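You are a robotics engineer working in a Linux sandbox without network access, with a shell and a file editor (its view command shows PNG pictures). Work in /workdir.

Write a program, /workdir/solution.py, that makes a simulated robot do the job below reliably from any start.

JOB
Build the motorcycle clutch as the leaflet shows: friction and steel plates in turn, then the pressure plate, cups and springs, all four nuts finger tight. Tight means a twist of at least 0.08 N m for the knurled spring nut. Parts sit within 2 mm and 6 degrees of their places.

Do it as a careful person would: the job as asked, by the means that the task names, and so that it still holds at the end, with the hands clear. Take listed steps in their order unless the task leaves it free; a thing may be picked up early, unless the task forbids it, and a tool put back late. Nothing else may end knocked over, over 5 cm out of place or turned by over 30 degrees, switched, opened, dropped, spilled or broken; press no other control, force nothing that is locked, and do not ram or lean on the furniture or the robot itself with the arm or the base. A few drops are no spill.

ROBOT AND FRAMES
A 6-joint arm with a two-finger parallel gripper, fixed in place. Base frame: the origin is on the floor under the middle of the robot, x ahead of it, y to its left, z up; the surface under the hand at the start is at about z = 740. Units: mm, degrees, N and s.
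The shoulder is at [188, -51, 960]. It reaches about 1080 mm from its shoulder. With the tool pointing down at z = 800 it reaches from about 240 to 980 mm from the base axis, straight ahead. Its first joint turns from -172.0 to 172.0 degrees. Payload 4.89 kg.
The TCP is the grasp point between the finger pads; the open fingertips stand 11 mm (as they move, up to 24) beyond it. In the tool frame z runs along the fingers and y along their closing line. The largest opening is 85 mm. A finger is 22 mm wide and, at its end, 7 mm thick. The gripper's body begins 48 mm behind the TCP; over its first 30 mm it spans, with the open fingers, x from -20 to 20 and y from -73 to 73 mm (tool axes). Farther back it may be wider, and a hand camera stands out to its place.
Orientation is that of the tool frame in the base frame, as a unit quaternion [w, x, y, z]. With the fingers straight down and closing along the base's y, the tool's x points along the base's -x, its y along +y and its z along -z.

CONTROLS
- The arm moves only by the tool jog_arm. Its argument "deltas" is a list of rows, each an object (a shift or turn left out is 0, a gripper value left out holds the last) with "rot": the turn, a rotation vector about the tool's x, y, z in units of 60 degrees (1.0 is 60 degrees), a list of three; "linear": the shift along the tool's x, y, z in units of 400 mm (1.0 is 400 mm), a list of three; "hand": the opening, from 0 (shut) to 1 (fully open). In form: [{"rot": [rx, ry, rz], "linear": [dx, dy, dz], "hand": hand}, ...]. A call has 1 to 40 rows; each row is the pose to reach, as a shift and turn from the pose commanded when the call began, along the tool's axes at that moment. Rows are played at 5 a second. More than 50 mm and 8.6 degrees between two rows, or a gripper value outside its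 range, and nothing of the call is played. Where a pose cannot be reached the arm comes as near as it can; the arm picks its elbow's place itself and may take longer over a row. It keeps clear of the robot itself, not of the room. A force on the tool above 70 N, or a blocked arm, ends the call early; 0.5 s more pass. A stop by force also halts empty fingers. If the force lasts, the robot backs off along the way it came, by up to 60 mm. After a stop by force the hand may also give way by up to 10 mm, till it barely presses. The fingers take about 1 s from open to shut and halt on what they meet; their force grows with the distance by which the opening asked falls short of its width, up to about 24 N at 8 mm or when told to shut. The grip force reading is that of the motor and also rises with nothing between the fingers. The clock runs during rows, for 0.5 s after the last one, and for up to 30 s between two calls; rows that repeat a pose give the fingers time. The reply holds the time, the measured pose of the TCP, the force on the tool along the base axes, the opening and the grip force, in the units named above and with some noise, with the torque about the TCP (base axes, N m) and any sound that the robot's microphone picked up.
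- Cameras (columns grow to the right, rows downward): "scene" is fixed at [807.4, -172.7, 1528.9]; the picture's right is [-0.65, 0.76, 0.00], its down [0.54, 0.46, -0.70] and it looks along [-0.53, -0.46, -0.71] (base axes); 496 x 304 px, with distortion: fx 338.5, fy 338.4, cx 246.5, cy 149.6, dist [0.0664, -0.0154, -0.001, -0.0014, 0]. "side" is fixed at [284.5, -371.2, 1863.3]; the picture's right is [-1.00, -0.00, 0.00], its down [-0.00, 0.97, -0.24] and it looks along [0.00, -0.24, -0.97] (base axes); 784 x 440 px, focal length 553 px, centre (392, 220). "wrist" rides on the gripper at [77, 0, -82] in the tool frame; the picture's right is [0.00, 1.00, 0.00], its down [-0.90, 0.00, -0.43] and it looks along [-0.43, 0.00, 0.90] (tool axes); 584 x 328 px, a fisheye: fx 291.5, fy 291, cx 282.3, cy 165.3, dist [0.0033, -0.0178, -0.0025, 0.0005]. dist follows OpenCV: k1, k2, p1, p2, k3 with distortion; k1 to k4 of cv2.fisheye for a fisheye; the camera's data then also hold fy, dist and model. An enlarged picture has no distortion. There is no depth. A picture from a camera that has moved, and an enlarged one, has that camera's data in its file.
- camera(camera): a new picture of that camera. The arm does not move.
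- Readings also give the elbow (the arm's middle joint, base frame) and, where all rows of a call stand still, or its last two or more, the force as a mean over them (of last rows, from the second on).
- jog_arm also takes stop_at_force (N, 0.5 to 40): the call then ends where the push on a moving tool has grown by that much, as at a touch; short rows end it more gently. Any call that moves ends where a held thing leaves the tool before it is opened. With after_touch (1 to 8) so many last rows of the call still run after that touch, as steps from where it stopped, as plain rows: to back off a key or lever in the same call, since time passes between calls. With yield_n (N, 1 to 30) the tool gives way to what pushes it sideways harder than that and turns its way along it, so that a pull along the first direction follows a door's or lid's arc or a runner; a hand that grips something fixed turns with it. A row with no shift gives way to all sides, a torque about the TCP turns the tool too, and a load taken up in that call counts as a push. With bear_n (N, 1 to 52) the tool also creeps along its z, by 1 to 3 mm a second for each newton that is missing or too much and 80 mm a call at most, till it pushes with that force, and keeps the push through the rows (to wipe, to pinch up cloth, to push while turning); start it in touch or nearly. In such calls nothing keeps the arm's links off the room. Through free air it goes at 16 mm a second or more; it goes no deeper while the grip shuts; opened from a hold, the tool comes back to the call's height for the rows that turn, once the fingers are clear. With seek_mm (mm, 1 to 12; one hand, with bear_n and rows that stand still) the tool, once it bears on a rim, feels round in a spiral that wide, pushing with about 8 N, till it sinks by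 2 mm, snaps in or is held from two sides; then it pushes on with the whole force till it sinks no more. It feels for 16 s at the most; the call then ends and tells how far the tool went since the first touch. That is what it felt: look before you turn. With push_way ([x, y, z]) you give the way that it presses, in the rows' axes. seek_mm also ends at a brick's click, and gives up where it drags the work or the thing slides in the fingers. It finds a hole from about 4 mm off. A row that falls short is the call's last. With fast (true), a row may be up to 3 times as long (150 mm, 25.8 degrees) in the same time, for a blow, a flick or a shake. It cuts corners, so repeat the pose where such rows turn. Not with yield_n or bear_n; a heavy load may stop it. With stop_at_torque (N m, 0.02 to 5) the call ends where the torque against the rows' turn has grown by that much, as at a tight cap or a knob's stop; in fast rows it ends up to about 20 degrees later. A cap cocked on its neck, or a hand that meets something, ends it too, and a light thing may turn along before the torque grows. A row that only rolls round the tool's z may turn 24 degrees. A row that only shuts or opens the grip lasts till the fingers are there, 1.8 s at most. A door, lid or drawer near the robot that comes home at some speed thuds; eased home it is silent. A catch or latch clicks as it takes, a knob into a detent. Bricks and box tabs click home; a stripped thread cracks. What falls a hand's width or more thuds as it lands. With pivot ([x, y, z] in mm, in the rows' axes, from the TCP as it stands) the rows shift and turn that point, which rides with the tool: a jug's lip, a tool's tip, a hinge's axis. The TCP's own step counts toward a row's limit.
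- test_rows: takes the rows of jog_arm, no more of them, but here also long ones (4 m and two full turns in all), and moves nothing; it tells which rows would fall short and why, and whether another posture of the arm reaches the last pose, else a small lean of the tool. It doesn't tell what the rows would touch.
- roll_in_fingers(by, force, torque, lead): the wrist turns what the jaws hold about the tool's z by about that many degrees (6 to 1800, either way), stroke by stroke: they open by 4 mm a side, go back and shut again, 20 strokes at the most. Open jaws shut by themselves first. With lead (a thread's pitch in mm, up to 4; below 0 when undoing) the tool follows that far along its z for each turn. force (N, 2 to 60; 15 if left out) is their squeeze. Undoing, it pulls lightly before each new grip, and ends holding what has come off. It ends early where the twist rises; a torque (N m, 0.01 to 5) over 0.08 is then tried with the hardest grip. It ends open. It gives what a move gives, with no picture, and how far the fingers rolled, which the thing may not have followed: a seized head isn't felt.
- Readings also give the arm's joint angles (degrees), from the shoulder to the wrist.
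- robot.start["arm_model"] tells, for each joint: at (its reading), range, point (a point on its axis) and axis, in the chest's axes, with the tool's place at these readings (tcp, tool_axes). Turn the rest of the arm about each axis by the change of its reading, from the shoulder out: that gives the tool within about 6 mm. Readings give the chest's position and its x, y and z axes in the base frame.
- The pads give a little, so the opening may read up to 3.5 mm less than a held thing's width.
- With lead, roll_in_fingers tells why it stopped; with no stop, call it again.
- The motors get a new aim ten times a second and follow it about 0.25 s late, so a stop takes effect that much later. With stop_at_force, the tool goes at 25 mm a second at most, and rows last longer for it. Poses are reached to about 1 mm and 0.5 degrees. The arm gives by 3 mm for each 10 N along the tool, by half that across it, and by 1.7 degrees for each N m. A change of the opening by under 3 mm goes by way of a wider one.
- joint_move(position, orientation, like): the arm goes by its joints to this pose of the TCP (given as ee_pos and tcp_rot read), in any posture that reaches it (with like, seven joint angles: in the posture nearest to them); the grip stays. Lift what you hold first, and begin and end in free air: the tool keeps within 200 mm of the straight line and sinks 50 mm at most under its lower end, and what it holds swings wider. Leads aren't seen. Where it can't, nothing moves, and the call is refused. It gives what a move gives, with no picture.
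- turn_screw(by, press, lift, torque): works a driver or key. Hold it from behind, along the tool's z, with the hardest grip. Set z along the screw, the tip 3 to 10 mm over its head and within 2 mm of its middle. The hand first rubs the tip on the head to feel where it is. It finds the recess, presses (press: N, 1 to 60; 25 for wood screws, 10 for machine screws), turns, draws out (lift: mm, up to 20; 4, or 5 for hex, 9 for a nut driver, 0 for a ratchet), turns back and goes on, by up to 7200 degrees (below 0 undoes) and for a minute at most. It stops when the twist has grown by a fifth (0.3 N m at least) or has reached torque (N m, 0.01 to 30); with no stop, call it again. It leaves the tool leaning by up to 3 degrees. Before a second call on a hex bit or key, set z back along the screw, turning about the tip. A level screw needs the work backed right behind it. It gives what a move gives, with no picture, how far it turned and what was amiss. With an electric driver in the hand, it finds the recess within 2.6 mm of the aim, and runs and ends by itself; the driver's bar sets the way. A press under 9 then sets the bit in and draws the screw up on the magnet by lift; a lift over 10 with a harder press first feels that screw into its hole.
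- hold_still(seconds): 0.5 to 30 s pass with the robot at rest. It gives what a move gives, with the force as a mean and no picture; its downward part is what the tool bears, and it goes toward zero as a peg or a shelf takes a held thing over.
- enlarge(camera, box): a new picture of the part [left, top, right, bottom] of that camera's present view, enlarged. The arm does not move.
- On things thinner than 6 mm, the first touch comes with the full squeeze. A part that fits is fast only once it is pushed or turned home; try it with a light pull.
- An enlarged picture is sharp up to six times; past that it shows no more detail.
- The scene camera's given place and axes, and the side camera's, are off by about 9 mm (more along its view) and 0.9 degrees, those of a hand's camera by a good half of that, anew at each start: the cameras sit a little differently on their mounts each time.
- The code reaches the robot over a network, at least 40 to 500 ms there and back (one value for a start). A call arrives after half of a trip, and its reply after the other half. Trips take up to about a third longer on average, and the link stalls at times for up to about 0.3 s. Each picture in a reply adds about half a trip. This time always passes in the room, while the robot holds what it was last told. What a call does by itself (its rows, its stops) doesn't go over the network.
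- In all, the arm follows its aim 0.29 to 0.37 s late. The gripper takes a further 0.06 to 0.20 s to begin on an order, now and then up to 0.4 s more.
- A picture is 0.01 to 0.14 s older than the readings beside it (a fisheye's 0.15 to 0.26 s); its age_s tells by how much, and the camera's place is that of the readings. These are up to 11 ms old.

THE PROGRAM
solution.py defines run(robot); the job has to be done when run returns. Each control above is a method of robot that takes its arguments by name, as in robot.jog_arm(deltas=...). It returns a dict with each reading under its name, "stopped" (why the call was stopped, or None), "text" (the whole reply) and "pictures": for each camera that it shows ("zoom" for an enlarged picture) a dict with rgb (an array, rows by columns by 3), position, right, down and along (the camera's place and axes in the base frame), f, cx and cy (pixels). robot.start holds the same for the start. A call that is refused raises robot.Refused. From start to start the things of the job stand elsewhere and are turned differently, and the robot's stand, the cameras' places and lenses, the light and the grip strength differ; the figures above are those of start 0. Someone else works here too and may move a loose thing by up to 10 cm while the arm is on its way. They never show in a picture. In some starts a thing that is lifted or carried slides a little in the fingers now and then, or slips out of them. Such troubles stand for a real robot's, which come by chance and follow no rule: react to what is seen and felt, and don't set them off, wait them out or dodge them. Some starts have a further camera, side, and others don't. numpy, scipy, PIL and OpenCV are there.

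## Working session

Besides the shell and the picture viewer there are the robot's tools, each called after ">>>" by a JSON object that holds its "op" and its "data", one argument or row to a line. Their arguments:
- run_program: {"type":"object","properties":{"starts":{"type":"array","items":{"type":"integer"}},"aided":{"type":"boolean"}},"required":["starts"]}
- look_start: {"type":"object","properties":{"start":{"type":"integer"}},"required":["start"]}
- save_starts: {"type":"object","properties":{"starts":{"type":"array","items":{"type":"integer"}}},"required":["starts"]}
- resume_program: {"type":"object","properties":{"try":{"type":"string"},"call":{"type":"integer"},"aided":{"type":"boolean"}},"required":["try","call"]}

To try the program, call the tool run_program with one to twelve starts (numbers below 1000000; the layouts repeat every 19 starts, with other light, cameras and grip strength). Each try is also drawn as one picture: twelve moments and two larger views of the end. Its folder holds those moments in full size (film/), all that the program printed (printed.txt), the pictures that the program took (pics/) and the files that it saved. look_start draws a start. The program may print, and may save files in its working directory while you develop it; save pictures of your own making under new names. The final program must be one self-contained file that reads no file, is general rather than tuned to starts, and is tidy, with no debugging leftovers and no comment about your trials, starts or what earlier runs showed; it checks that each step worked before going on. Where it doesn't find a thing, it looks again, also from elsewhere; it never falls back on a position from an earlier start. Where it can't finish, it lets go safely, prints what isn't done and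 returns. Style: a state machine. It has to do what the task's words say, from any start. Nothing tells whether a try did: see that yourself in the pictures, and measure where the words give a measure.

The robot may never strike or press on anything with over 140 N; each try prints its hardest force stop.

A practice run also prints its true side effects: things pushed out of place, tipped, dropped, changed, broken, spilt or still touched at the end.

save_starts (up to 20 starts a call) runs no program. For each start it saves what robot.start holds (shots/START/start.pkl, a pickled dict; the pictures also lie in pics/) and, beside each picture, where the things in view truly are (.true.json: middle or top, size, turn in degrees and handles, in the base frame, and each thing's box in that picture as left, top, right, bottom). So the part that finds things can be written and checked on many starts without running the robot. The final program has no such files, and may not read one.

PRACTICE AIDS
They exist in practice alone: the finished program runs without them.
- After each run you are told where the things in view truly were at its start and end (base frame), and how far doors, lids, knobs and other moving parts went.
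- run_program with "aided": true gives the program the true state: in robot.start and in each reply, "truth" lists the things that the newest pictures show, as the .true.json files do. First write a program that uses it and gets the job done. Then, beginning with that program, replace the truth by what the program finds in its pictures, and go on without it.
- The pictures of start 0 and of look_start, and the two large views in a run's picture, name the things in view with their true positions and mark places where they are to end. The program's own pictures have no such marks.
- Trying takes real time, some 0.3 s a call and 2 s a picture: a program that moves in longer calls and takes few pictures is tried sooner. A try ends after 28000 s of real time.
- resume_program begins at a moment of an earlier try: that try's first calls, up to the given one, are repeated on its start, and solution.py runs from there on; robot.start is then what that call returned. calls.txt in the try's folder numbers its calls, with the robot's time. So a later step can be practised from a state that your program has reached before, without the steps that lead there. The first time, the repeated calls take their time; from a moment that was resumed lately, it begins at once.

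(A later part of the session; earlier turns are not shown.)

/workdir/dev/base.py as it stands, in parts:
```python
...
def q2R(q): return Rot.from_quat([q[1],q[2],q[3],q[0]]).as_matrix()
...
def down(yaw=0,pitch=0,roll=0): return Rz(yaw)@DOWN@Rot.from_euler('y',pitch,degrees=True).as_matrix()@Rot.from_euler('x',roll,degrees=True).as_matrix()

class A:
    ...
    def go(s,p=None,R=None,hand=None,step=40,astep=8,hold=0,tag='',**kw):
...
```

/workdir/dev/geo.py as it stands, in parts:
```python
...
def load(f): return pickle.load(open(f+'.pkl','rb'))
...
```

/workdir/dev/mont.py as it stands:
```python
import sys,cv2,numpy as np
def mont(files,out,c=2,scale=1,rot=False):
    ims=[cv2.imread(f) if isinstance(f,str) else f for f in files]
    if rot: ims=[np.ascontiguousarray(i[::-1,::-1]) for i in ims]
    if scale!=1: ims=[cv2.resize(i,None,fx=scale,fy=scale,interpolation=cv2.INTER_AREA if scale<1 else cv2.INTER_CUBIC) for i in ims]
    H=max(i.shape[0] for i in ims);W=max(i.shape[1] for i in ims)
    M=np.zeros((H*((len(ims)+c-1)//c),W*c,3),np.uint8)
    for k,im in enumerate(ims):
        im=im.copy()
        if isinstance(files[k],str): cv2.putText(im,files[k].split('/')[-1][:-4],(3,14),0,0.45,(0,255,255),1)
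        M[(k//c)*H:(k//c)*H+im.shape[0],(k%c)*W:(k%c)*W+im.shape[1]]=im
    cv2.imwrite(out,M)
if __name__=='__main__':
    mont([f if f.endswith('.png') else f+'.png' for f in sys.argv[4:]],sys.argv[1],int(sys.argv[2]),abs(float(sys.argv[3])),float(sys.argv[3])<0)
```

>>> {"op": "run_program", "data": {
  "starts": [0],
  "aided": true
}}

```text
start 0: the program ran to its end; ended at 123 s after 61 calls; force stops 0; side effects: none; picture: runs/006_start0/film.png
truly, at the start (base frame, mm): friction plate middle [395.0, -577.0, 755.0], turned 180.0 degrees; steel clutch plate middle [15.0, -577.0, 754.0], turned -177.0 degrees; friction plate middle [395.0, -747.0, 755.0], turned 176.0 degrees; steel clutch plate middle [15.0, -747.0, 754.0], turned 178.0 degrees; friction plate middle [587.0, -557.0, 753.0], turned -171.0 degrees; steel clutch plate middle [-156.0, -577.0, 754.0], turned -179.0 degrees; friction plate middle [565.0, -747.0, 755.0], turned 177.0 degrees; pressure plate middle [-200.0, -563.0, 766.0], turned 27.0 degrees; spring cup middle [294.0, -615.0, 750.0], turned -92.0 degrees; clutch spring middle [213.0, -861.0, 755.0], turned -89.0 degrees; spring cup middle [192.0, -635.0, 750.0], turned -116.0 degrees; clutch spring middle [157.0, -494.0, 755.0], turned -16.0 degrees; spring cup middle [162.0, -566.0, 750.0], turned -167.0 degrees; clutch spring middle [242.0, -633.0, 755.0], turned 75.0 degrees; spring cup middle [133.0, -621.0, 750.0], turned -135.0 degrees; clutch spring middle [178.0, -846.0, 755.0], turned -35.0 degrees
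truly, at the end (base frame, mm): friction plate middle [205.0, -740.0, 774.0], turned -180.0 degrees; steel clutch plate middle [15.0, -577.0, 754.0], turned -177.0 degrees; friction plate middle [205.0, -740.0, 778.0], turned -180.0 degrees; steel clutch plate middle [205.0, -740.0, 781.0], turned 179.0 degrees; friction plate middle [587.0, -557.0, 753.0], turned -171.0 degrees; steel clutch plate middle [-156.0, -577.0, 754.0], turned -179.0 degrees; friction plate middle [565.0, -747.0, 755.0], turned 177.0 degrees; pressure plate middle [-200.0, -563.0, 766.0], turned 27.0 degrees; spring cup middle [294.0, -615.0, 750.0], turned -92.0 degrees; clutch spring middle [213.0, -861.0, 755.0], turned -89.0 degrees; spring cup middle [192.0, -635.0, 750.0], turned -116.0 degrees; clutch spring middle [157.0, -494.0, 755.0], turned -16.0 degrees; spring cup middle [162.0, -566.0, 750.0], turned -167.0 degrees; clutch spring middle [242.0, -633.0, 755.0], turned 75.0 degrees; spring cup middle [133.0, -621.0, 750.0], turned -135.0 degrees; clutch spring middle [178.0, -846.0, 755.0], turned -35.0 degrees
[-0.5, -0.6, 0.0] T [0.01, -0.01, 0.03] w 24.8 gf 0.1 stop None []
 t 69.1 p [398.8, -685.2, 842.8] F [-0.4, 1.2, -0.4] T [0.02, 0.0, 0.01] w 31.8 gf 0.1 stop None []
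 t 70.7 p [398.8, -685.3, 788.9] F [-0.9, -0.1, -0.1] T [0.02, 0.0, 0.01] w 31.8 gf 0.0 stop None []
 t 73.7 p [399.2, -685.7, 772.7] F [0.5, 0.1, 0.4] T [0.04, -0.01, 0.01] w 31.8 gf 0.0 stop None []
   err [-0.62 -2.   -0.4 ]
grip t 76.4 p [399.2, -685.7, 772.8] F [-1.0, -0.4, -0.2] T [0.01, 0.01, -0.02] w 19.7 gf 24.1 stop None []
 t 78.4 p [399.2, -685.8, 792.4] F [-0.2, 0.4, -0.4] T [0.03, 0.01, 0.02] w 19.7 gf 23.9 stop None []
lift t 80.5 p [398.5, -686.2, 871.7] F [-0.1, -0.7, -0.2] T [0.01, 0.02, 0.02] w 19.7 gf 23.8 stop None []
 t 84.1 p [205.2, -679.0, 872.9] F [0.0, -0.9, -0.9] T [0.04, -0.01, -0.03] w 19.7 gf 23.7 stop None []
 t 86.5 p [204.8, -679.6, 835.7] F [-0.2, 0.1, -0.8] T [0.04, 0.0, -0.03] w 19.7 gf 24.0 stop None []
   err [ 0.03 -0.6  -0.4 ]
 t 89.4 p [205.4, -679.0, 827.5] F [-0.2, 0.1, 0.1] T [0.02, -0.01, -0.03] w 19.7 gf 23.8 stop None []
   err [-0.57 -1.2  -0.2 ]
open t 92.1 p [205.3, -679.0, 827.5] F [-0.2, -0.4, -0.5] T [0.0, -0.01, 0.02] w 27.4 gf 0.1 stop None []
 t 94.6 p [204.7, -679.1, 877.0] F [1.0, 0.1, -0.2] T [0.01, 0.0, -0.02] w 27.4 gf 0.0 stop None []
 t 98.1 p [16.0, -692.9, 842.6] F [-0.3, -0.1, 0.0] T [0.0, 0.0, -0.01] w 28.8 gf 0.0 stop None []
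 t 99.7 p [17.8, -692.7, 788.1] F [-0.1, 0.7, -0.7] T [0.03, -0.01, 0.02] w 28.8 gf 0.0 stop None []
 t 101.8 p [17.6, -692.8, 773.0] F [0.6, -0.1, 0.2] T [-0.02, 0.02, -0.02] w 28.8 gf 0.2 stop None []
   err [-0.94 -0.04 -0.7 ]
grip t 104.5 p [17.6, -692.8, 773.0] F [0.0, 0.7, -0.5] T [0.0, -0.02, -0.01] w 16.4 gf 23.6 stop None []
 t 106.5 p [16.9, -692.6, 792.4] F [-0.2, 0.0, -0.7] T [0.03, 0.0, 0.02] w 16.4 gf 23.6 stop None []
lift t 108.6 p [17.5, -693.3, 871.7] F [-0.2, -0.6, -0.4] T [0.07, 0.03, 0.02] w 16.4 gf 23.9 stop None []
 t 111.8 p [205.2, -685.5, 871.6] F [0.3, -0.8, -1.4] T [0.06, 0.0, 0.02] w 16.4 gf 24.1 stop None []
 t 114.2 p [205.1, -684.6, 835.3] F [0.3, 0.2, -0.9] T [0.06, -0.01, 0.02] w 16.4 gf 23.7 stop None []
   err [-0.29 -0.9   0.  ]
 t 117.0 p [205.4, -684.7, 827.5] F [-0.2, -0.3, -0.6] T [0.03, 0.03, -0.01] w 16.4 gf 23.7 stop None []
   err [-0.59 -0.8  -0.2 ]
open t 119.7 p [205.4, -684.7, 827.6] F [-0.1, 0.1, 0.0] T [-0.01, -0.01, -0.01] w 24.8 gf 0.1 stop None []
 t 122.3 p [205.7, -684.8, 876.8] F [-1.2, -0.3, 0.3] T [-0.06, -0.04, 0.01] w 24.8 gf 0.0 stop None []
```

```bash
cd /workdir/runs/006_start0; head -58 printed.txt | cut -c1-150 | sed 's/stop None \[\]//'; python3 ../../dev/mont.py ../../v/a.png 3 0.9 f1_held f1_over f1_after s1_held s2_over s2_after
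```

```text
 t 2.8 p [300.6, -519.5, 950.6] F [-0.2, -0.6, -0.8] T [0.0, -0.01, -0.03] w 0.0 gf 18.6 
 t 5.5 p [319.8, -530.5, 775.3] F [0.3, -0.1, 0.5] T [0.01, 0.01, 0.01] w 0.0 gf 18.8 
touch t 8.5 p [320.2, -530.7, 767.8] F [0.9, 0.3, 0.8] T [0.03, 0.01, -0.03] w 0.0 gf 18.5 stop stopped in row 10: the force on the tool changed by as
time_s: 10.5
ee_pos: [320.1, -530.8, 767.8]
tcp_rot: [-0.002, 0.0, 1.0, 0.001]
contact_force: [-0.8, -1.4, -1.1]
mean force: [-0.04, 0.04, -0.22]
ft_torque: [-0.04, 0.03, -0.02]
grip_width: 0.0
grip_force: 19.0
joint angles: [-76.9, 33.0, 0.0, 108.3, 141.2, 90.2, -76.9]
elbow: [119.5, -224.3, 1317.8]
chest position: [-0.1, 0.0, 959.9]
chest axes: [[1.0, 0.0, 0.0], [0.0, 1.0, 0.0], [0.0, 0.0, 1.0]]
 t 12.2 p [319.6, -529.4, 859.3] F [-0.5, -0.2, -0.3] T [0.03, -0.01, -0.01] w 0.0 gf 18.8 
 t 13.7 p [395.5, -515.6, 843.6] F [0.4, 0.1, 0.0] T [0.02, 0.02, -0.01] w 32.2 gf 0.2 
 t 15.2 p [394.8, -515.2, 789.5] F [0.9, -0.5, -0.1] T [0.04, -0.01, 0.0] w 32.2 gf 0.1 
 t 17.4 p [394.5, -516.0, 774.6] F [0.5, 0.0, -0.8] T [-0.01, 0.02, -0.01] w 32.2 gf 0.0 
   err [ 0.47 -1.07 -0.3 ]
grip t 20.1 p [394.5, -515.9, 774.7] F [1.2, 0.6, 0.3] T [0.01, 0.04, -0.01] w 19.6 gf 24.0 
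 t 22.0 p [394.6, -516.1, 794.1] F [-0.8, -1.1, 0.1] T [0.03, -0.03, 0.0] w 19.6 gf 24.0 
lift t 24.2 p [395.5, -515.5, 873.9] F [0.6, -0.2, 0.1] T [0.01, -0.01, 0.01] w 19.6 gf 24.1 
 t 28.0 p [202.7, -679.4, 872.0] F [0.1, 0.1, -0.6] T [0.08, -0.03, 0.01] w 19.6 gf 23.9 
 t 30.3 p [203.6, -678.8, 835.6] F [-0.3, 0.5, -0.5] T [0.06, 0.03, 0.02] w 19.6 gf 23.7 
   err [ 1.23 -1.4  -0.3 ]
 t 33.2 p [204.2, -679.5, 827.3] F [-0.9, -0.5, 0.4] T [0.04, -0.01, 0.02] w 19.6 gf 24.4 
   err [ 0.63 -0.7   0.  ]
open t 36.0 p [204.2, -679.5, 827.3] F [0.3, -1.2, 0.3] T [0.01, -0.03, 0.04] w 27.7 gf 0.1 
 t 38.5 p [203.9, -679.1, 877.1] F [0.0, 0.1, -0.1] T [-0.01, -0.02, 0.02] w 27.7 gf 0.1 
 t 41.9 p [14.9, -524.5, 844.0] F [0.0, -0.5, 1.0] T [-0.01, -0.03, -0.01] w 28.7 gf 0.0 
["out of reach, approached as far as the arm can: row 7 (row 7: the arm would meet the robot's body; short by 5.0 mm and 0.0 degrees)"] [-109.8, 18.1,
 t 43.3 p [15.3, -524.7, 843.9] F [0.1, -0.1, 0.9] T [0.01, -0.03, 0.0] w 28.7 gf 0.1 
["out of reach, approached as far as the arm can: row 1 (row 1: the arm would meet the robot's body; short by 27.0 mm and 0.0 degrees)"] [-109.7, 18.1
 t 44.7 p [15.3, -524.7, 843.9] F [0.4, -0.3, 0.1] T [0.05, 0.0, -0.01] w 28.7 gf 0.1 
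["out of reach, approached as far as the arm can: row 1 (row 1: the arm would meet the robot's body; short by 5.0 mm and 0.0 degrees)"] [-109.7, 18.1,
   err [ -3.34   1.93 -69.6 ]
grip t 47.6 p [15.3, -524.7, 843.9] F [-0.6, 0.2, 0.1] T [0.0, 0.01, 0.02] w 0.0 gf 19.0 
 t 49.0 p [15.3, -524.7, 843.9] F [1.6, 0.4, -0.4] T [-0.02, 0.03, -0.01] w 0.0 gf 19.0 
["out of reach, approached as far as the arm can: row 1 (row 1: the arm would meet the robot's body; short by 5.0 mm and 0.0 degrees)"] [-109.7, 18.1,
lift t 50.9 p [12.0, -523.0, 874.6] F [0.0, -0.5, 0.1] T [0.02, 0.01, 0.0] w 0.0 gf 19.4 
 t 54.7 p [204.8, -684.4, 872.0] F [-0.3, -0.3, 0.2] T [-0.01, 0.01, 0.03] w 0.0 gf 19.4 
 t 57.0 p [204.1, -685.2, 835.6] F [-0.4, 0.7, 0.4] T [-0.01, 0.0, -0.02] w 0.0 gf 19.3 
   err [ 0.71 -0.3  -0.3 ]
 t 59.9 p [204.8, -684.4, 827.2] F [0.2, 0.5, 0.5] T [0.02, -0.01, 0.0] w 0.0 gf 19.4 
   err [ 0.01 -1.1   0.1 ]
open t 62.8 p [204.8, -684.4, 827.2] F [0.2, 0.0, -0.5] T [0.02, -0.01, -0.01] w 24.8 gf 0.2 
 t 65.3 p [205.0, -684.5, 877.5] F [-0.5, -0.6, 0.0] T [0.01, -0.01, 0.03] w 24.8 gf 0.1 
 t 69.1 p [398.8, -685.2, 842.8] F [-0.4, 1.2, -0.4] T [0.02, 0.0, 0.01] w 31.8 gf 0.1 
 t 70.7 p [398.8, -685.3, 788.9] F [-0.9, -0.1, -0.1] T [0.02, 0.0, 0.01] w 31.8 gf 0.0 
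 t 73.7 p [399.2, -685.7, 772.7] F [0.5, 0.1, 0.4] T [0.04, -0.01, 0.01] w 31.8 gf 0.0 
   err [-0.62 -2.   -0.4 ]
grip t 76.4 p [399.2, -685.7, 772.8] F [-1.0, -0.4, -0.2] T [0.01, 0.01, -0.02] w 19.7 gf 24.1 
 t 78.4 p [399.2, -685.8, 792.4] F [-0.2, 0.4, -0.4] T [0.03, 0.01, 0.02] w 19.7 gf 23.9 
lift t 80.5 p [398.5, -686.2, 871.7] F [-0.1, -0.7, -0.2] T [0.01, 0.02, 0.02] w 19.7 gf 23.8 
 t 84.1 p [205.2, -679.0, 872.9] F [0.0, -0.9, -0.9] T [0.04, -0.01, -0.03] w 19.7 gf 23.7 
 t 86.5 p [204.8, -679.6, 835.7] F [-0.2, 0.1, -0.8] T [0.04, 0.0, -0.03] w 19.7 gf 24.0 
   err [ 0.03 -0.6  -0.4 ]
```

View /workdir/v/a.png

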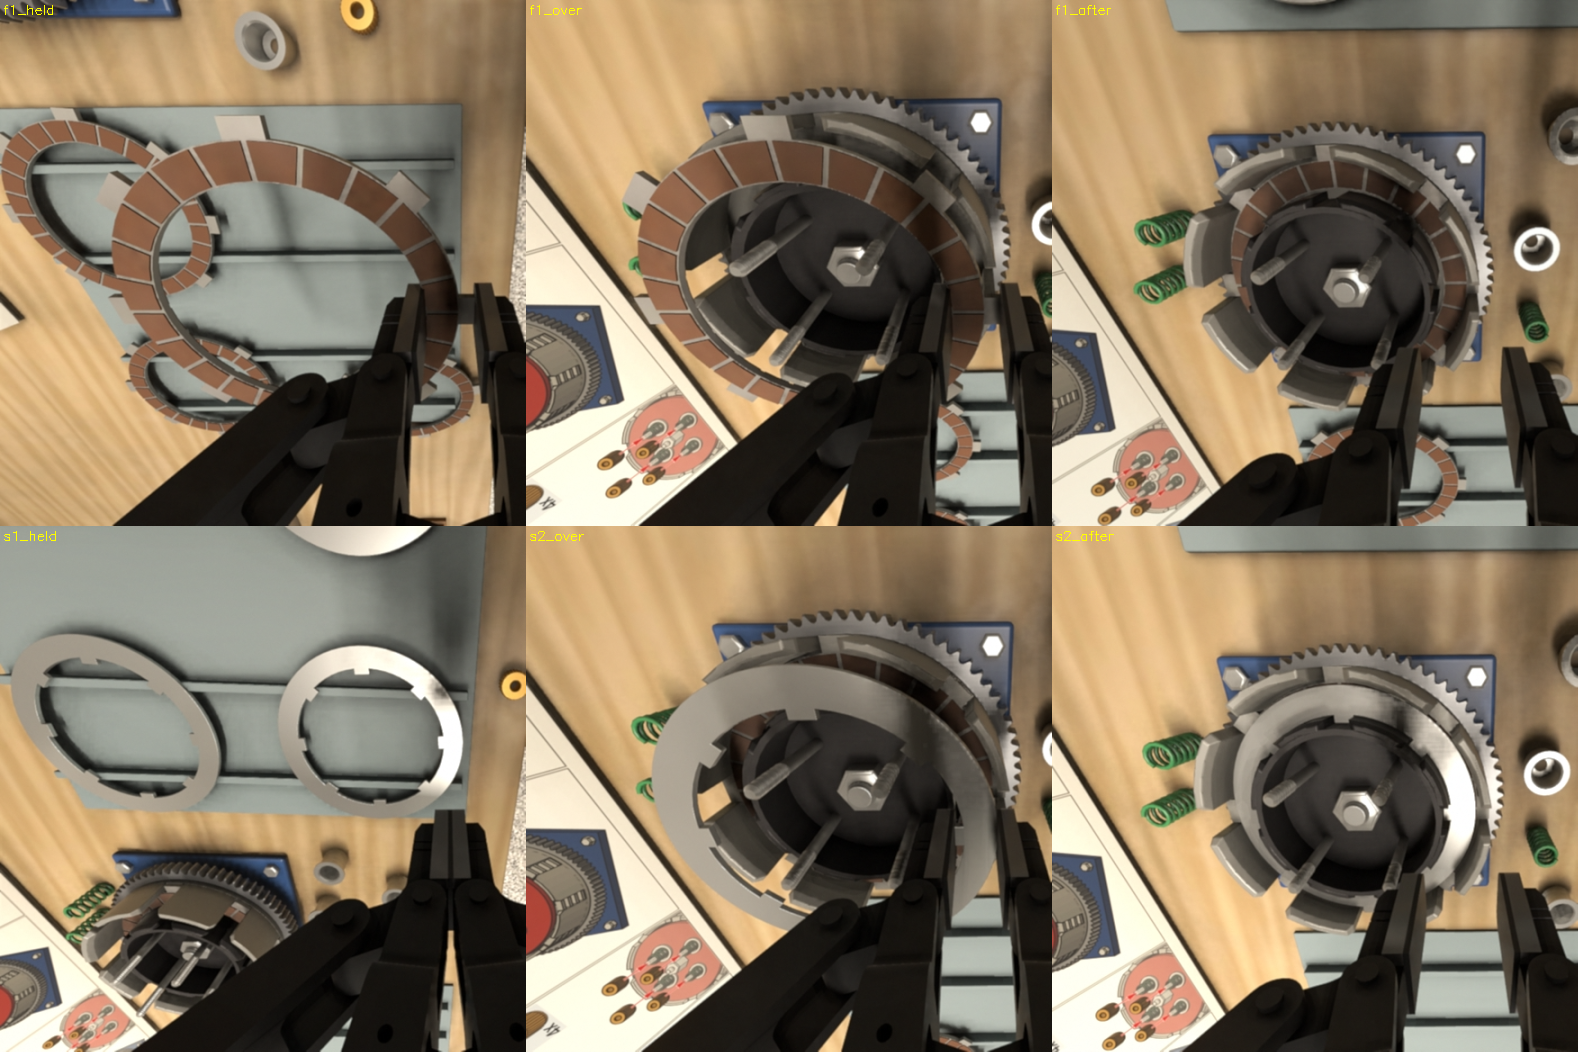

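```bash
cd /workdir/runs/006_start0; grep -n "touch\|out of reach" printed.txt | cut -c1-400; ls film
```

```text
3:touch t 8.5 p [320.2, -530.7, 767.8] F [0.9, 0.3, 0.8] T [0.03, 0.01, -0.03] w 0.0 gf 18.5 stop stopped in row 10: the force on the tool changed by as much as was asked; the commanded pose now lies on the row's line, as far along as the tool got []
32:["out of reach, approached as far as the arm can: row 7 (row 7: the arm would meet the robot's body; short by 5.0 mm and 0.0 degrees)"] [-109.8, 18.1, 0.0, 117.1, 135.3, 89.6, -112.5]
34:["out of reach, approached as far as the arm can: row 1 (row 1: the arm would meet the robot's body; short by 27.0 mm and 0.0 degrees)"] [-109.7, 18.1, 0.0, 117.0, 135.2, 89.8, -112.4]
36:["out of reach, approached as far as the arm can: row 1 (row 1: the arm would meet the robot's body; short by 5.0 mm and 0.0 degrees)"] [-109.7, 18.1, 0.0, 117.0, 135.2, 89.8, -112.4]
40:["out of reach, approached as far as the arm can: row 1 (row 1: the arm would meet the robot's body; short by 5.0 mm and 0.0 degrees)"] [-109.7, 18.1, 0.0, 117.0, 135.2, 89.8, -112.4]
00_0s.png
01_12s.png
02_20s.png
03_33s.png
04_45s.png
05_57s.png
06_63s.png
07_77s.png
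08_92s.png
09_105s.png
10_112s.png
11_123s.png
```

View /workdir/runs/006_start0/film.png

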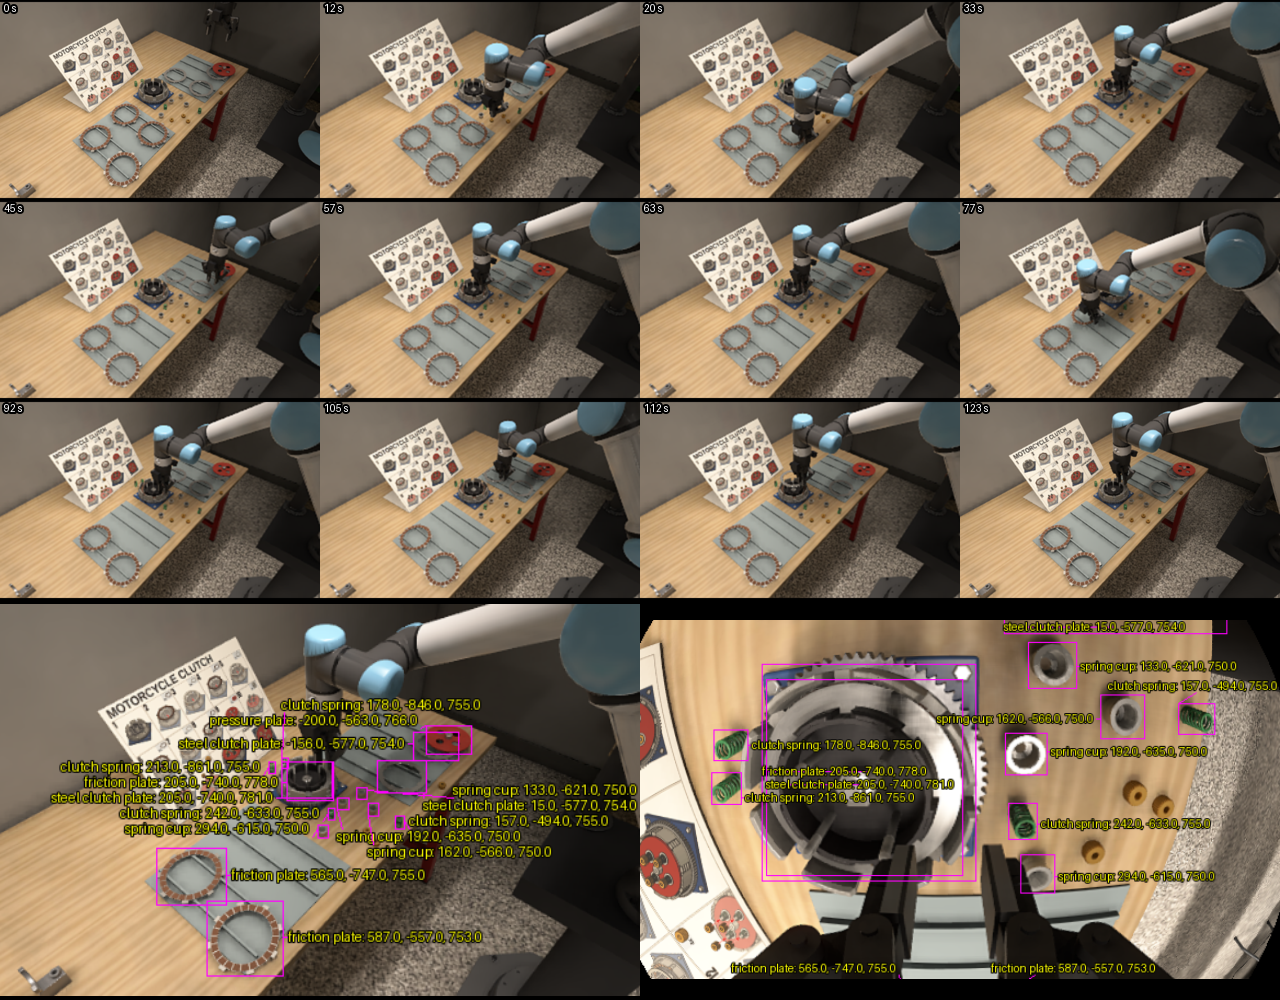

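```bash
cd /workdir; cat > dev/e3.py <<'EOF'
def test(a,pts,R=None):
    R=a.R if R is None else R
    rows=[{'linear':list(a.R.T@(np.array(p)-a.p)/400),'rot':list(Rot.from_matrix(a.R.T@R).as_rotvec(degrees=True)/60),'hand':1} for p in pts]
    return a.r.test_rows(deltas=rows)['text']
def run(robot):
    a=A(robot)
    a.go([205,-650,950],down(-90))
    for x in range(-300,301,60):
        for y in (-380,-440,-500,-560,-620,-680):
            print('T',x,y,test(a,[[205,-650,950],[x,-700,950],[x,y,950],[x,y,850],[x,y,765]]).replace('\n',' | '))
    rng=np.random.default_rng(0)
    for k in range(4):
        t=np.array([205,-700,900])+rng.uniform(-60,60,3)*[2,1,.3]; R=down(-90+rng.uniform(-60,60))
        a.go(t,R,hold=1)
        print('  e0',(t-a.last['ee_pos']).round(1), Rot.from_matrix(R@q2R(a.last['tcp_rot']).T).as_rotvec(degrees=True).round(2))
        for j in range(3):
            e=t-a.last['ee_pos']; a.go(a.p+e,hold=1)
            print('  e',(t-a.last['ee_pos']).round(1), Rot.from_matrix(R@q2R(a.last['tcp_rot']).T).as_rotvec(degrees=True).round(2))
EOF
cat dev/base.py dev/e3.py > solution.py
```

```text
(no output)
```

>>> {"op": "run_program", "data": {
  "starts": [0]
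}}

```text
start 0: the program ran to its end; ended at 69 s after 83 calls; force stops 0; side effects: none; picture: runs/007_start0/film.png
truly, at the start (base frame, mm): friction plate middle [395.0, -577.0, 755.0], turned 180.0 degrees; steel clutch plate middle [15.0, -577.0, 754.0], turned -177.0 degrees; friction plate middle [395.0, -747.0, 755.0], turned 176.0 degrees; steel clutch plate middle [15.0, -747.0, 754.0], turned 178.0 degrees; friction plate middle [587.0, -557.0, 753.0], turned -171.0 degrees; steel clutch plate middle [-156.0, -577.0, 754.0], turned -179.0 degrees; friction plate middle [565.0, -747.0, 755.0], turned 177.0 degrees; pressure plate middle [-200.0, -563.0, 766.0], turned 27.0 degrees; spring cup middle [294.0, -615.0, 750.0], turned -92.0 degrees; clutch spring middle [213.0, -861.0, 755.0], turned -89.0 degrees; spring cup middle [192.0, -635.0, 750.0], turned -116.0 degrees; clutch spring middle [157.0, -494.0, 755.0], turned -16.0 degrees; spring cup middle [162.0, -566.0, 750.0], turned -167.0 degrees; clutch spring middle [242.0, -633.0, 755.0], turned 75.0 degrees; spring cup middle [133.0, -621.0, 750.0], turned -135.0 degrees; clutch spring middle [178.0, -846.0, 755.0], turned -35.0 degrees
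truly, at the end (base frame, mm): friction plate middle [395.0, -577.0, 755.0], turned 180.0 degrees; steel clutch plate middle [15.0, -577.0, 754.0], turned -177.0 degrees; friction plate middle [395.0, -747.0, 755.0], turned 176.0 degrees; steel clutch plate middle [15.0, -747.0, 754.0], turned 178.0 degrees; friction plate middle [587.0, -557.0, 753.0], turned -171.0 degrees; steel clutch plate middle [-156.0, -577.0, 754.0], turned -179.0 degrees; friction plate middle [565.0, -747.0, 755.0], turned 177.0 degrees; pressure plate middle [-200.0, -563.0, 766.0], turned 27.0 degrees; spring cup middle [294.0, -615.0, 750.0], turned -92.0 degrees; clutch spring middle [213.0, -861.0, 755.0], turned -89.0 degrees; spring cup middle [192.0, -635.0, 750.0], turned -116.0 degrees; clutch spring middle [157.0, -494.0, 755.0], turned -16.0 degrees; spring cup middle [162.0, -566.0, 750.0], turned -167.0 degrees; clutch spring middle [242.0, -633.0, 755.0], turned 75.0 degrees; spring cup middle [133.0, -621.0, 750.0], turned -135.0 degrees; clutch spring middle [178.0, -846.0, 755.0], turned -35.0 degrees
each
T 240 -620 every row is in reach
T 240 -680 every row is in reach
T 300 -380 every row is in reach
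T 300 -440 every row is in reach
T 300 -500 every row is in reach
T 300 -560 every row is in reach
T 300 -620 every row is in reach
T 300 -680 every row is in reach
 t 41.2 p [237.9, -728.1, 883.4] F [-0.1, 0.3, -0.1] T [0.02, 0.02, 0.02] w 85.0 gf 0.1 stop None []
  e0 [-0.   0.5  0.1] [ 0.11  0.03 -0.06]
 t 42.8 p [237.0, -727.2, 883.4] F [-0.4, -0.6, 0.2] T [-0.01, 0.03, 0.01] w 85.0 gf 0.1 stop None []
  e [ 0.9 -0.4  0.1] [ 0.11  0.03 -0.18]
 t 44.3 p [238.4, -727.4, 883.3] F [0.6, -0.8, -1.4] T [-0.04, -0.01, 0.01] w 85.0 gf 0.2 stop None []
  e [-0.5 -0.2  0.2] [ 0.11  0.03 -0.18]
 t 45.9 p [237.8, -728.0, 883.3] F [-0.1, -0.5, -0.3] T [-0.02, 0.03, -0.01] w 85.0 gf 0.1 stop None []
  e [0.1 0.4 0.2] [ 0.11  0.03 -0.18]
 t 49.4 p [280.0, -650.6, 903.8] F [0.3, 0.2, 0.1] T [0.0, 0.02, 0.01] w 85.0 gf 0.0 stop None []
  e0 [0.2 0.1 0. ] [ 0.04 -0.16  0.21]
 t 51.0 p [279.9, -650.6, 903.7] F [0.0, 0.7, 0.7] T [0.0, 0.0, -0.04] w 85.0 gf 0.0 stop None []
  e [0.3 0.1 0.1] [ 0.04 -0.16  0.21]
 t 52.5 p [279.9, -650.6, 903.7] F [-0.4, 0.9, -0.4] T [0.0, 0.03, -0.01] w 85.0 gf 0.0 stop None []
  e [0.3 0.1 0.1] [ 0.04 -0.16  0.21]
 t 54.0 p [280.8, -649.7, 903.8] F [1.0, 0.9, -0.4] T [0.02, 0.02, 0.0] w 85.0 gf 0.1 stop None []
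  e [-0.6 -0.8  0. ] [ 0.04 -0.16  0.21]
 t 57.5 p [215.1, -648.1, 910.1] F [0.2, 0.2, 0.2] T [-0.01, 0.05, 0.02] w 85.0 gf 0.0 stop None []
  e0 [0.4 0.3 1.3] [0.11 0.03 0.17]
 t 59.1 p [216.0, -647.0, 912.3] F [-0.6, 0.6, -0.8] T [-0.04, 0.02, 0.0] w 85.0 gf 0.1 stop None []
  e [-0.5 -0.8 -0.9] [0.11 0.03 0.06]
 t 60.8 p [215.4, -648.1, 911.2] F [0.0, 0.2, 0.6] T [-0.01, 0.03, 0.0] w 85.0 gf 0.1 stop None []
  e [0.1 0.3 0.2] [0.11 0.03 0.06]
 t 62.3 p [215.4, -648.0, 911.2] F [0.2, 0.4, 0.6] T [-0.03, -0.01, -0.01] w 85.0 gf 0.0 stop None []
  e [0.1 0.2 0.2] [0.11 0.03 0.06]
 t 64.4 p [290.9, -756.1, 907.4] F [-0.1, 0.2, 0.2] T [0.0, 0.04, -0.02] w 85.0 gf 0.0 stop None []
  e0 [-0.1  0.1  0.9] [0.   0.   0.26]
 t 66.0 p [290.7, -756.4, 908.7] F [-0.1, -0.3, 0.5] T [-0.01, -0.02, 0.04] w 85.0 gf 0.1 stop None []
  e [ 0.1  0.4 -0.4] [0.1  0.05 0.26]
 t 67.5 p [290.7, -756.4, 908.7] F [-0.2, 0.5, -0.4] T [0.01, -0.02, 0.01] w 85.0 gf 0.1 stop None []
  e [ 0.1  0.4 -0.4] [0.1  0.05 0.26]
 t 69.0 p [290.9, -754.6, 908.6] F [-0.9, 0.0, -0.1] T [-0.04, -0.02, 0.03] w 85.0 gf 0.0 stop None []
  e [-0.1 -1.4 -0.3] [0.1  0.05 0.26]
```

```bash
cd /workdir/runs/007_start0; grep "^T" printed.txt | grep -v "every row" | cut -c1-420 | sed "s/the arm would meet the robot's body/BODY/g; s/short by//g; s/degrees/d/g"
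```

```text
T -300 -380 would fall short: row 2, 3, 4, 5 (row 2: BODY;  242.0 mm and 0.0 d; no clear posture reaches the last pose from here)
T -300 -440 would fall short: row 2, 3, 4, 5 (row 2: BODY;  242.0 mm and 0.0 d; no clear posture reaches the last pose from here)
T -300 -500 would fall short: row 2, 3, 4, 5 (row 2: BODY;  242.0 mm and 0.0 d; no clear posture reaches the last pose from here)
T -300 -560 would fall short: row 2, 3, 4, 5 (row 2: BODY;  242.0 mm and 0.0 d; no clear posture reaches the last pose from here; it does with the tool turned by [30.0, 0.0, 0.0] d about the base axes)
T -300 -620 would fall short: row 2, 3, 4, 5 (row 2: BODY;  242.0 mm and 0.0 d; no clear posture reaches the last pose from here; it does with the tool turned by [15.0, 0.0, 0.0] d about the base axes)
T -300 -680 would fall short: row 2, 3, 4, 5 (row 2: BODY;  242.0 mm and 0.0 d; another posture of the arm reaches the last pose)
T -240 -380 would fall short: row 2, 3, 4, 5 (row 2: BODY;  177.0 mm and 0.0 d; no clear posture reaches the last pose from here)
T -240 -440 would fall short: row 2, 3, 4, 5 (row 2: BODY;  177.0 mm and 0.0 d; no clear posture reaches the last pose from here)
T -240 -500 would fall short: row 2, 3, 4, 5 (row 2: BODY;  177.0 mm and 0.0 d; no clear posture reaches the last pose from here)
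T -240 -560 would fall short: row 2, 3, 4, 5 (row 2: BODY;  177.0 mm and 0.0 d; no clear posture reaches the last pose from here; it does with the tool turned by [30.0, 0.0, 0.0] d about the base axes)
T -240 -620 would fall short: row 2, 3, 4, 5 (row 2: BODY;  177.0 mm and 0.0 d; no clear posture reaches the last pose from here; it does with the tool turned by [15.0, 0.0, 0.0] d about the base axes)
T -240 -680 would fall short: row 2, 3, 4, 5 (row 2: BODY;  177.0 mm and 0.0 d; another posture of the arm reaches the last pose)
T -180 -380 would fall short: row 2, 3, 4, 5 (row 2: BODY;  112.0 mm and 0.0 d; no clear posture reaches the last pose from here)
T -180 -440 would fall short: row 2, 3, 4, 5 (row 2: BODY;  112.0 mm and 0.0 d; no clear posture reaches the last pose from here)
T -180 -500 would fall short: row 2, 3, 4, 5 (row 2: BODY;  112.0 mm and 0.0 d; no clear posture reaches the last pose from here)
T -180 -560 would fall short: row 2, 3, 4, 5 (row 2: BODY;  112.0 mm and 0.0 d; no clear posture reaches the last pose from here; it does with the tool turned by [0.0, 30.0, 0.0] d about the base axes)
T -180 -620 would fall short: row 2, 3, 4, 5 (row 2: BODY;  112.0 mm and 0.0 d; no clear posture reaches the last pose from here; it does with the tool turned by [11.0, 11.0, 0.0] d about the base axes)
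T -180 -680 would fall short: row 2, 3, 4, 5 (row 2: BODY;  112.0 mm and 0.0 d; another posture of the arm reaches the last pose)
T -120 -380 would fall short: row 2, 3, 4, 5 (row 2: BODY;  43.0 mm and 0.0 d; no clear posture reaches the last pose from here)
T -120 -440 would fall short: row 2, 3, 4, 5 (row 2: BODY;  43.0 mm and 0.0 d; no clear posture reaches the last pose from here)
T -120 -500 would fall short: row 2, 3, 4, 5 (row 2: BODY;  43.0 mm and 0.0 d; no clear posture reaches the last pose from here; it does with the tool turned by [0.0, 30.0, 0.0] d about the base axes)
T -120 -560 would fall short: row 2, 3, 4, 5 (row 2: BODY;  43.0 mm and 0.0 d; no clear posture reaches the last pose from here; it does with the tool turned by [0.0, 30.0, 0.0] d about the base axes)
T -120 -620 would fall short: row 2, 3, 4, 5 (row 2: BODY;  43.0 mm and 0.0 d; no clear posture reaches the last pose from here; it does with the tool turned by [0.0, 15.0, 0.0] d about the base axes)
T -120 -680 would fall short: row 2, 3, 4, 5 (row 2: BODY;  43.0 mm and 0.0 d; another posture of the arm reaches the last pose)
T -60 -380 would fall short: row 3, 4, 5 (row 3: BODY;  295.0 mm and 0.0 d; no clear posture reaches the last pose from here)
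T -60 -440 would fall short: row 3, 4, 5 (row 3: BODY;  235.0 mm and 0.0 d; no clear posture reaches the last pose from here; it does with the tool turned by [0.0, 30.0, 0.0] d about the base axes)
T -60 -500 would fall short: row 3, 4, 5 (row 3: BODY;  176.0 mm and 0.0 d; no clear posture reaches the last pose from here; it does with the tool turned by [0.0, 30.0, 0.0] d about the base axes)
T -60 -560 would fall short: row 3, 4, 5 (row 3: BODY;  116.0 mm and 0.0 d; no clear posture reaches the last pose from here; it does with the tool turned by [0.0, 15.0, 0.0] d about the base axes)
T -60 -620 would fall short: row 3, 4, 5 (row 3: BODY;  56.0 mm and 0.0 d; another posture of the arm reaches the last pose)
T 0 -380 would fall short: row 3, 4, 5 (row 3: BODY;  75.0 mm and 0.0 d; no clear posture reaches the last pose from here; it does with the tool turned by [11.0, 11.0, 0.0] d about the base axes)
T 0 -440 would fall short: row 3, 4, 5 (row 3: BODY;  15.0 mm and 0.0 d; no clear posture reaches the last pose from here; it does with the tool turned by [0.0, 15.0, 0.0] d about the base axes)
T 0 -500 would fall short: row 5 (row 5: BODY;  77.0 mm and 0.0 d; no clear posture reaches the last pose from here; it does with the tool turned by [0.0, 15.0, 0.0] d about the base axes)
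T 0 -560 would fall short: row 4, 5 (row 4: BODY;  55.0 mm and 0.0 d; another posture of the arm reaches the last pose)
T 60 -380 would fall short: row 3, 4, 5 (row 3: BODY;  44.0 mm and 0.0 d; no clear posture reaches the last pose from here; it does with the tool turned by [0.0, 15.0, 0.0] d about the base axes)
```

```bash
cd /workdir; python3 - <<'EOF'
import sys; sys.path.insert(0,'dev')
from mont import mont
mont([f'shots/{i}/pics/000_{c}.png' for i,c in [(3,'scene'),(6,'scene'),(17,'scene'),(1,'scene'),(0,'wrist'),(6,'wrist'),(1,'wrist'),(9,'wrist'),(17,'wrist')]],'v/a.png',3)
EOF
```

```text
(no output)
```

View /workdir/v/a.png

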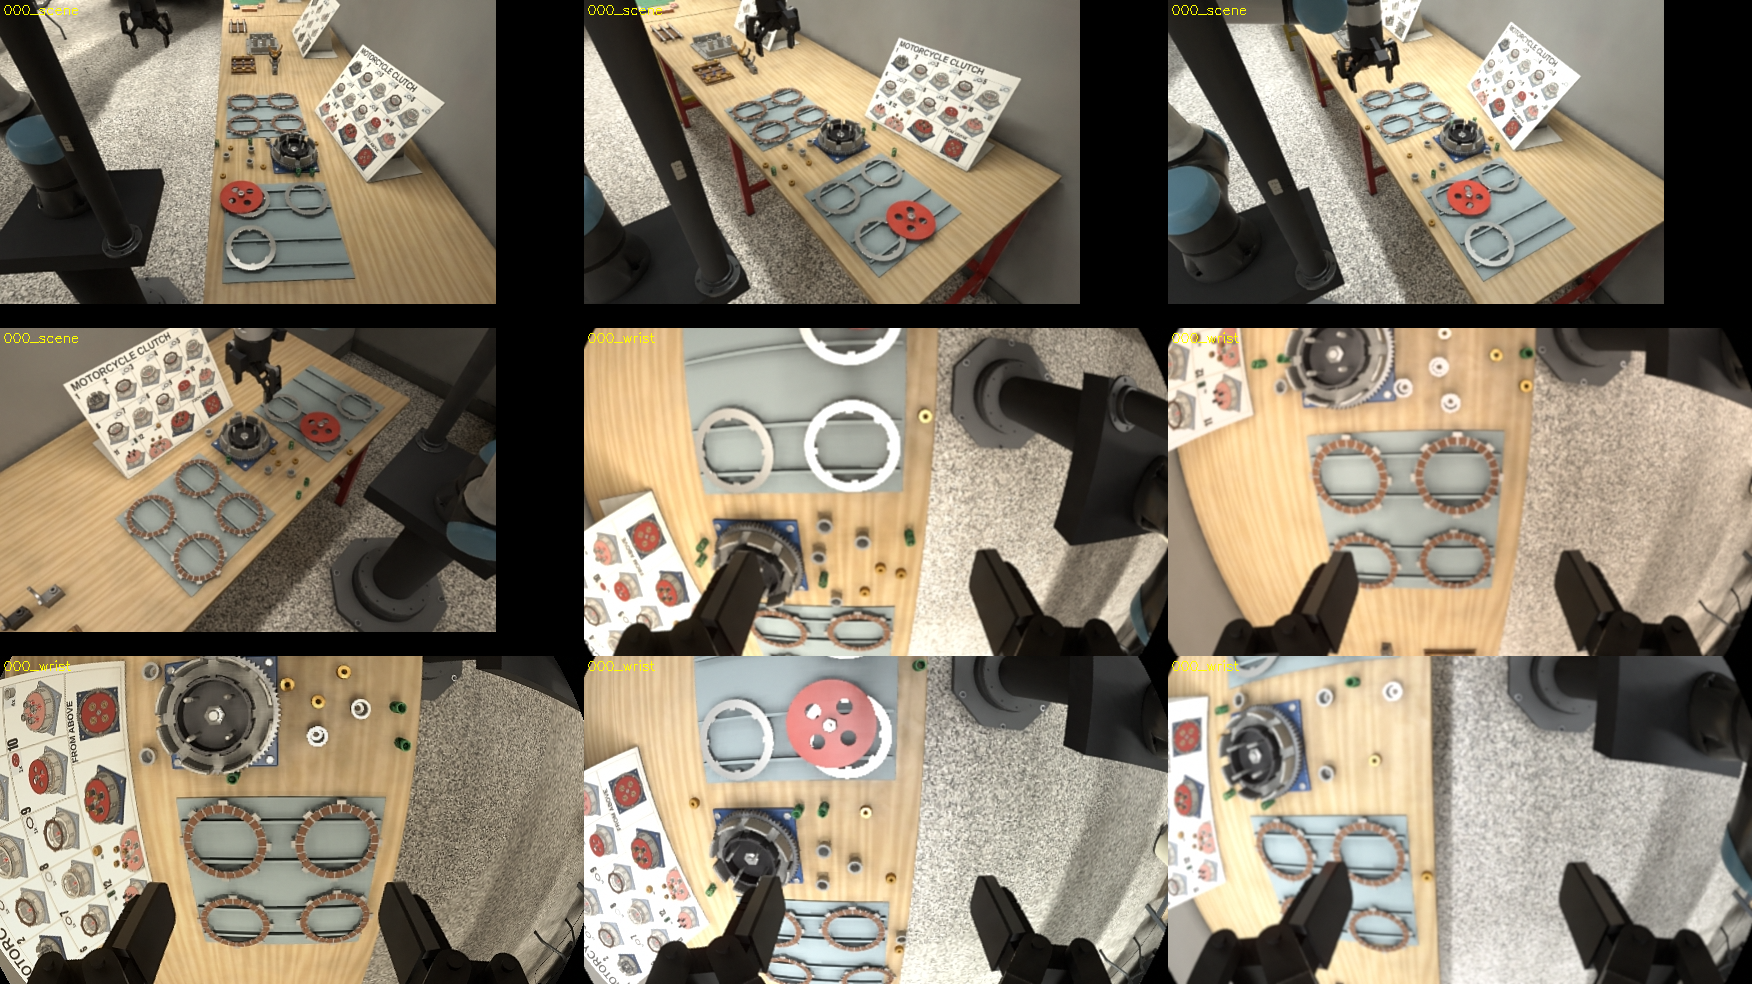

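```bash
cd /workdir/dev; cat > kin.py <<'EOF'
import numpy as np
from scipy.spatial.transform import Rotation as Rot
np.set_printoptions(precision=1,suppress=True,linewidth=200)
def Rz(a): return Rot.from_euler('z',a,degrees=True).as_matrix()
DOWN=np.diag([-1.,1.,-1.])
def down(yaw=0,pitch=0,roll=0): return Rz(yaw)@DOWN@Rot.from_euler('y',pitch,degrees=True).as_matrix()@Rot.from_euler('x',roll,degrees=True).as_matrix()
BASE=np.array([60,0,960.]); L1,L2,D4,D5,D6=425,392,138,100,242
def ik(p,R,flip=False):
    w=np.array(p)-R[:,2]*D6-BASE
    j1=np.arctan2(w[1],w[0])-np.arcsin(D4/np.hypot(w[0],w[1]))
    u=np.array([np.cos(j1),np.sin(j1),0]); n=np.array([-u[1],u[0],0])
    a=np.cross(R[:,2],n); a/=np.linalg.norm(a)
    if flip: a=-a
    w1=w-a*D5
    r,h=w1@u,w1[2]; c=(r*r+h*h-L1*L1-L2*L2)/(2*L1*L2)
    if abs(c)>1: return None
    e=np.arccos(c); j2=np.pi/2-np.arctan2(h,r)-np.arctan2(L2*np.sin(e),L1+L2*np.cos(e))
    el=u*L1*np.sin(j2)+[0,0,L1*np.cos(j2)]
    j5=np.degrees(np.arctan2(a[2],a@u))+np.degrees(j2+e)
    return dict(j=np.degrees([j1,j2,e]).tolist()+[j5],el=el+BASE,w1=u*r+[0,0,h]+BASE,u=u,n=n,w=w+BASE)
EOF
cat > k1.py <<'EOF'
from kin import *
import pickle,cv2
def ray(pic,u):
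    K=np.array([[pic['f'],0,pic['cx']],[0,pic['fy'],pic['cy']],[0,0,1]]); u=np.array([[u]],float)
    x=(cv2.fisheye.undistortPoints(u,K,pic['dist']) if pic['model']=='fisheye' else cv2.undistortPoints(u,K,pic['dist']))[0,0]
    d=x[0]*pic['right']+x[1]*pic['down']+pic['along']; return pic['position'],d/np.linalg.norm(d)
A=0;b=0
for i,c,u in [(3,'scene',(122,240)),(6,'scene',(134,272)),(17,'scene',(149,270)),(1,'scene',(433,114)),(0,'wrist',(538,60))]:
    o,d=ray(pickle.load(open(f'../shots/{i}/start.pkl','rb'))['pictures'][c],u); M=np.eye(3)-np.outer(d,d); A=A+M;b=b+M@o
print(np.linalg.solve(A,b))
print(ik([-20.8,-560,1045.8],down(0)))
print(ik([15.3,-524.7,843.9],down(2.9)))
print(ik([9.3,-507.1,880.8],down(-90,-23)))
print(ik([-63,-700,950],down(-90)))
print(ik([-60,-676,950],down(-90)))
print(ik([0,-455,950],down(-90)))
print(ik([60,-424,950],down(-90)))
EOF
python3 k1.py
```

```text
[ -95.6 -166.6  794.9]
{'j': [-112.32730343097539, 9.153563455372431, 94.38811728379757, np.float64(103.54168073916999)], 'el': array([  34.3,  -62.5, 1379.6]), 'w1': array([-110.5, -415.1, 1287.8]), 'u': array([-0.4, -0.9,  0. ]), 'n': array([ 0.9, -0.4,  0. ]), 'w': array([ -20.8, -560. , 1287.8])}
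{'j': [-110.06158164118028, 18.085036585379406, 117.10499236550231, np.float64(135.19002895088173)], 'el': array([  14.7, -123.9, 1364. ]), 'w1': array([ -80. , -383.4, 1085.9]), 'u': array([-0.3, -0.9,  0. ]), 'n': array([ 0.9, -0.3,  0. ]), 'w': array([  15.3, -524.7, 1085.9])}
{'j': [-116.39728559687049, 8.370848152514958, 134.47989928801024, np.float64(163.6683532729551)], 'el': array([  32.5,  -55.4, 1380.5]), 'w1': array([ -72.8, -267.5, 1068. ]), 'u': array([-0.4, -0.9,  0. ]), 'n': array([ 0.9, -0.4,  0. ]), 'w': array([   9.3, -412.5, 1103.6])}
{'j': [-111.16208196954432, 32.211194028770024, 76.7834150216288, np.float64(108.99460905039884)], 'el': array([ -21.8, -211.3, 1319.6]), 'w1': array([-155.6, -556.9, 1192. ]), 'u': array([-0.4, -0.9,  0. ]), 'n': array([ 0.9, -0.4,  0. ]), 'w': array([ -63., -700., 1192.])}
{'j': [-111.6614143609856, 29.03248129893879, 81.82922490423498, np.float64(110.86170620317375)], 'el': array([ -16.1, -191.7, 1331.6]), 'w1': array([-151.3, -532.1, 1192. ]), 'u': array([-0.4, -0.9,  0. ]), 'n': array([ 0.9, -0.4,  0. ]), 'w': array([ -60., -676., 1192.])}
{'j': [-115.01140881899015, -0.4725176467860161, 119.96504682046309, np.float64(119.49252917367706)], 'el': array([  61.5,    3.2, 1385. ]), 'w1': array([ -82.8, -306. , 1192. ]), 'u': array([-0.4, -0.9,  0. ]), 'n': array([ 0.9, -0.4,  0. ]), 'w': array([   0., -455., 1192.])}
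{'j': [-108.99415511814613, -5.59271457711663, 124.74850780467585, np.float64(119.15579322755922)], 'el': array([  73.5,   39.2, 1383. ]), 'w1': array([ -37.9, -284.5, 1192. ]), 'u': array([-0.3, -0.9,  0. ]), 'n': array([ 0.9, -0.3,  0. ]), 'w': array([  60., -424., 1192.])}
```

```bash
cd /workdir; sed -i 's/425,392,138,100,242/425,392,134,100,242/' dev/kin.py; cat > dev/e3.py <<'EOF'
import re
def test(a,poses):
    rows=[{'linear':list(a.R.T@(np.array(p)-a.p)/400),'rot':list(Rot.from_matrix(a.R.T@R).as_rotvec(degrees=True)/60),'hand':1} for p,R in poses]
    return a.r.test_rows(deltas=rows)['text']
def pose(j1,rad,z,pitch):
    u=Rz(j1)[:,0]; n=Rz(j1)[:,1]; R=down(j1,pitch); w=np.array([60,0,0])+u*rad+n*134
    p=w+R[:,2]*242; p[2]=z; return p,R
def run(robot):
    a=A(robot)
    a.go([205,-650,950],down(-90))
    out=[]
    def T(ps):
        t=test(a,ps); out.append((ps,t)); print(t)
    for z in (765,830,900,1000):
        for rad in (300,380,460,540,620,680):
            T([pose(-95,rad,z,0),pose(-104,rad,z,0),pose(-113,rad,z,0),pose(-122,rad,z,0)])
    for z,pitch in ((765,0),(765,28),(850,28),(950,10),(1050,0)):
        for j1 in (-112,-118,-124,-130,-136,-142):
            T([pose(-95,800,z,pitch),pose((j1-95)/2,800,z,pitch),pose(j1,800,z,pitch),pose(j1,600,z,pitch)])
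    for z in (765,900):
        T([pose(-95,800,z,0),pose(-115,800,z,0),pose(-135,800,z,0),pose(-145,800,z,0),pose(-155,800,z,0)])
    pickle.dump(out,open('body.pkl','wb'))
EOF
cat dev/base.py dev/e3.py > solution.py
```

```text
(no output)
```

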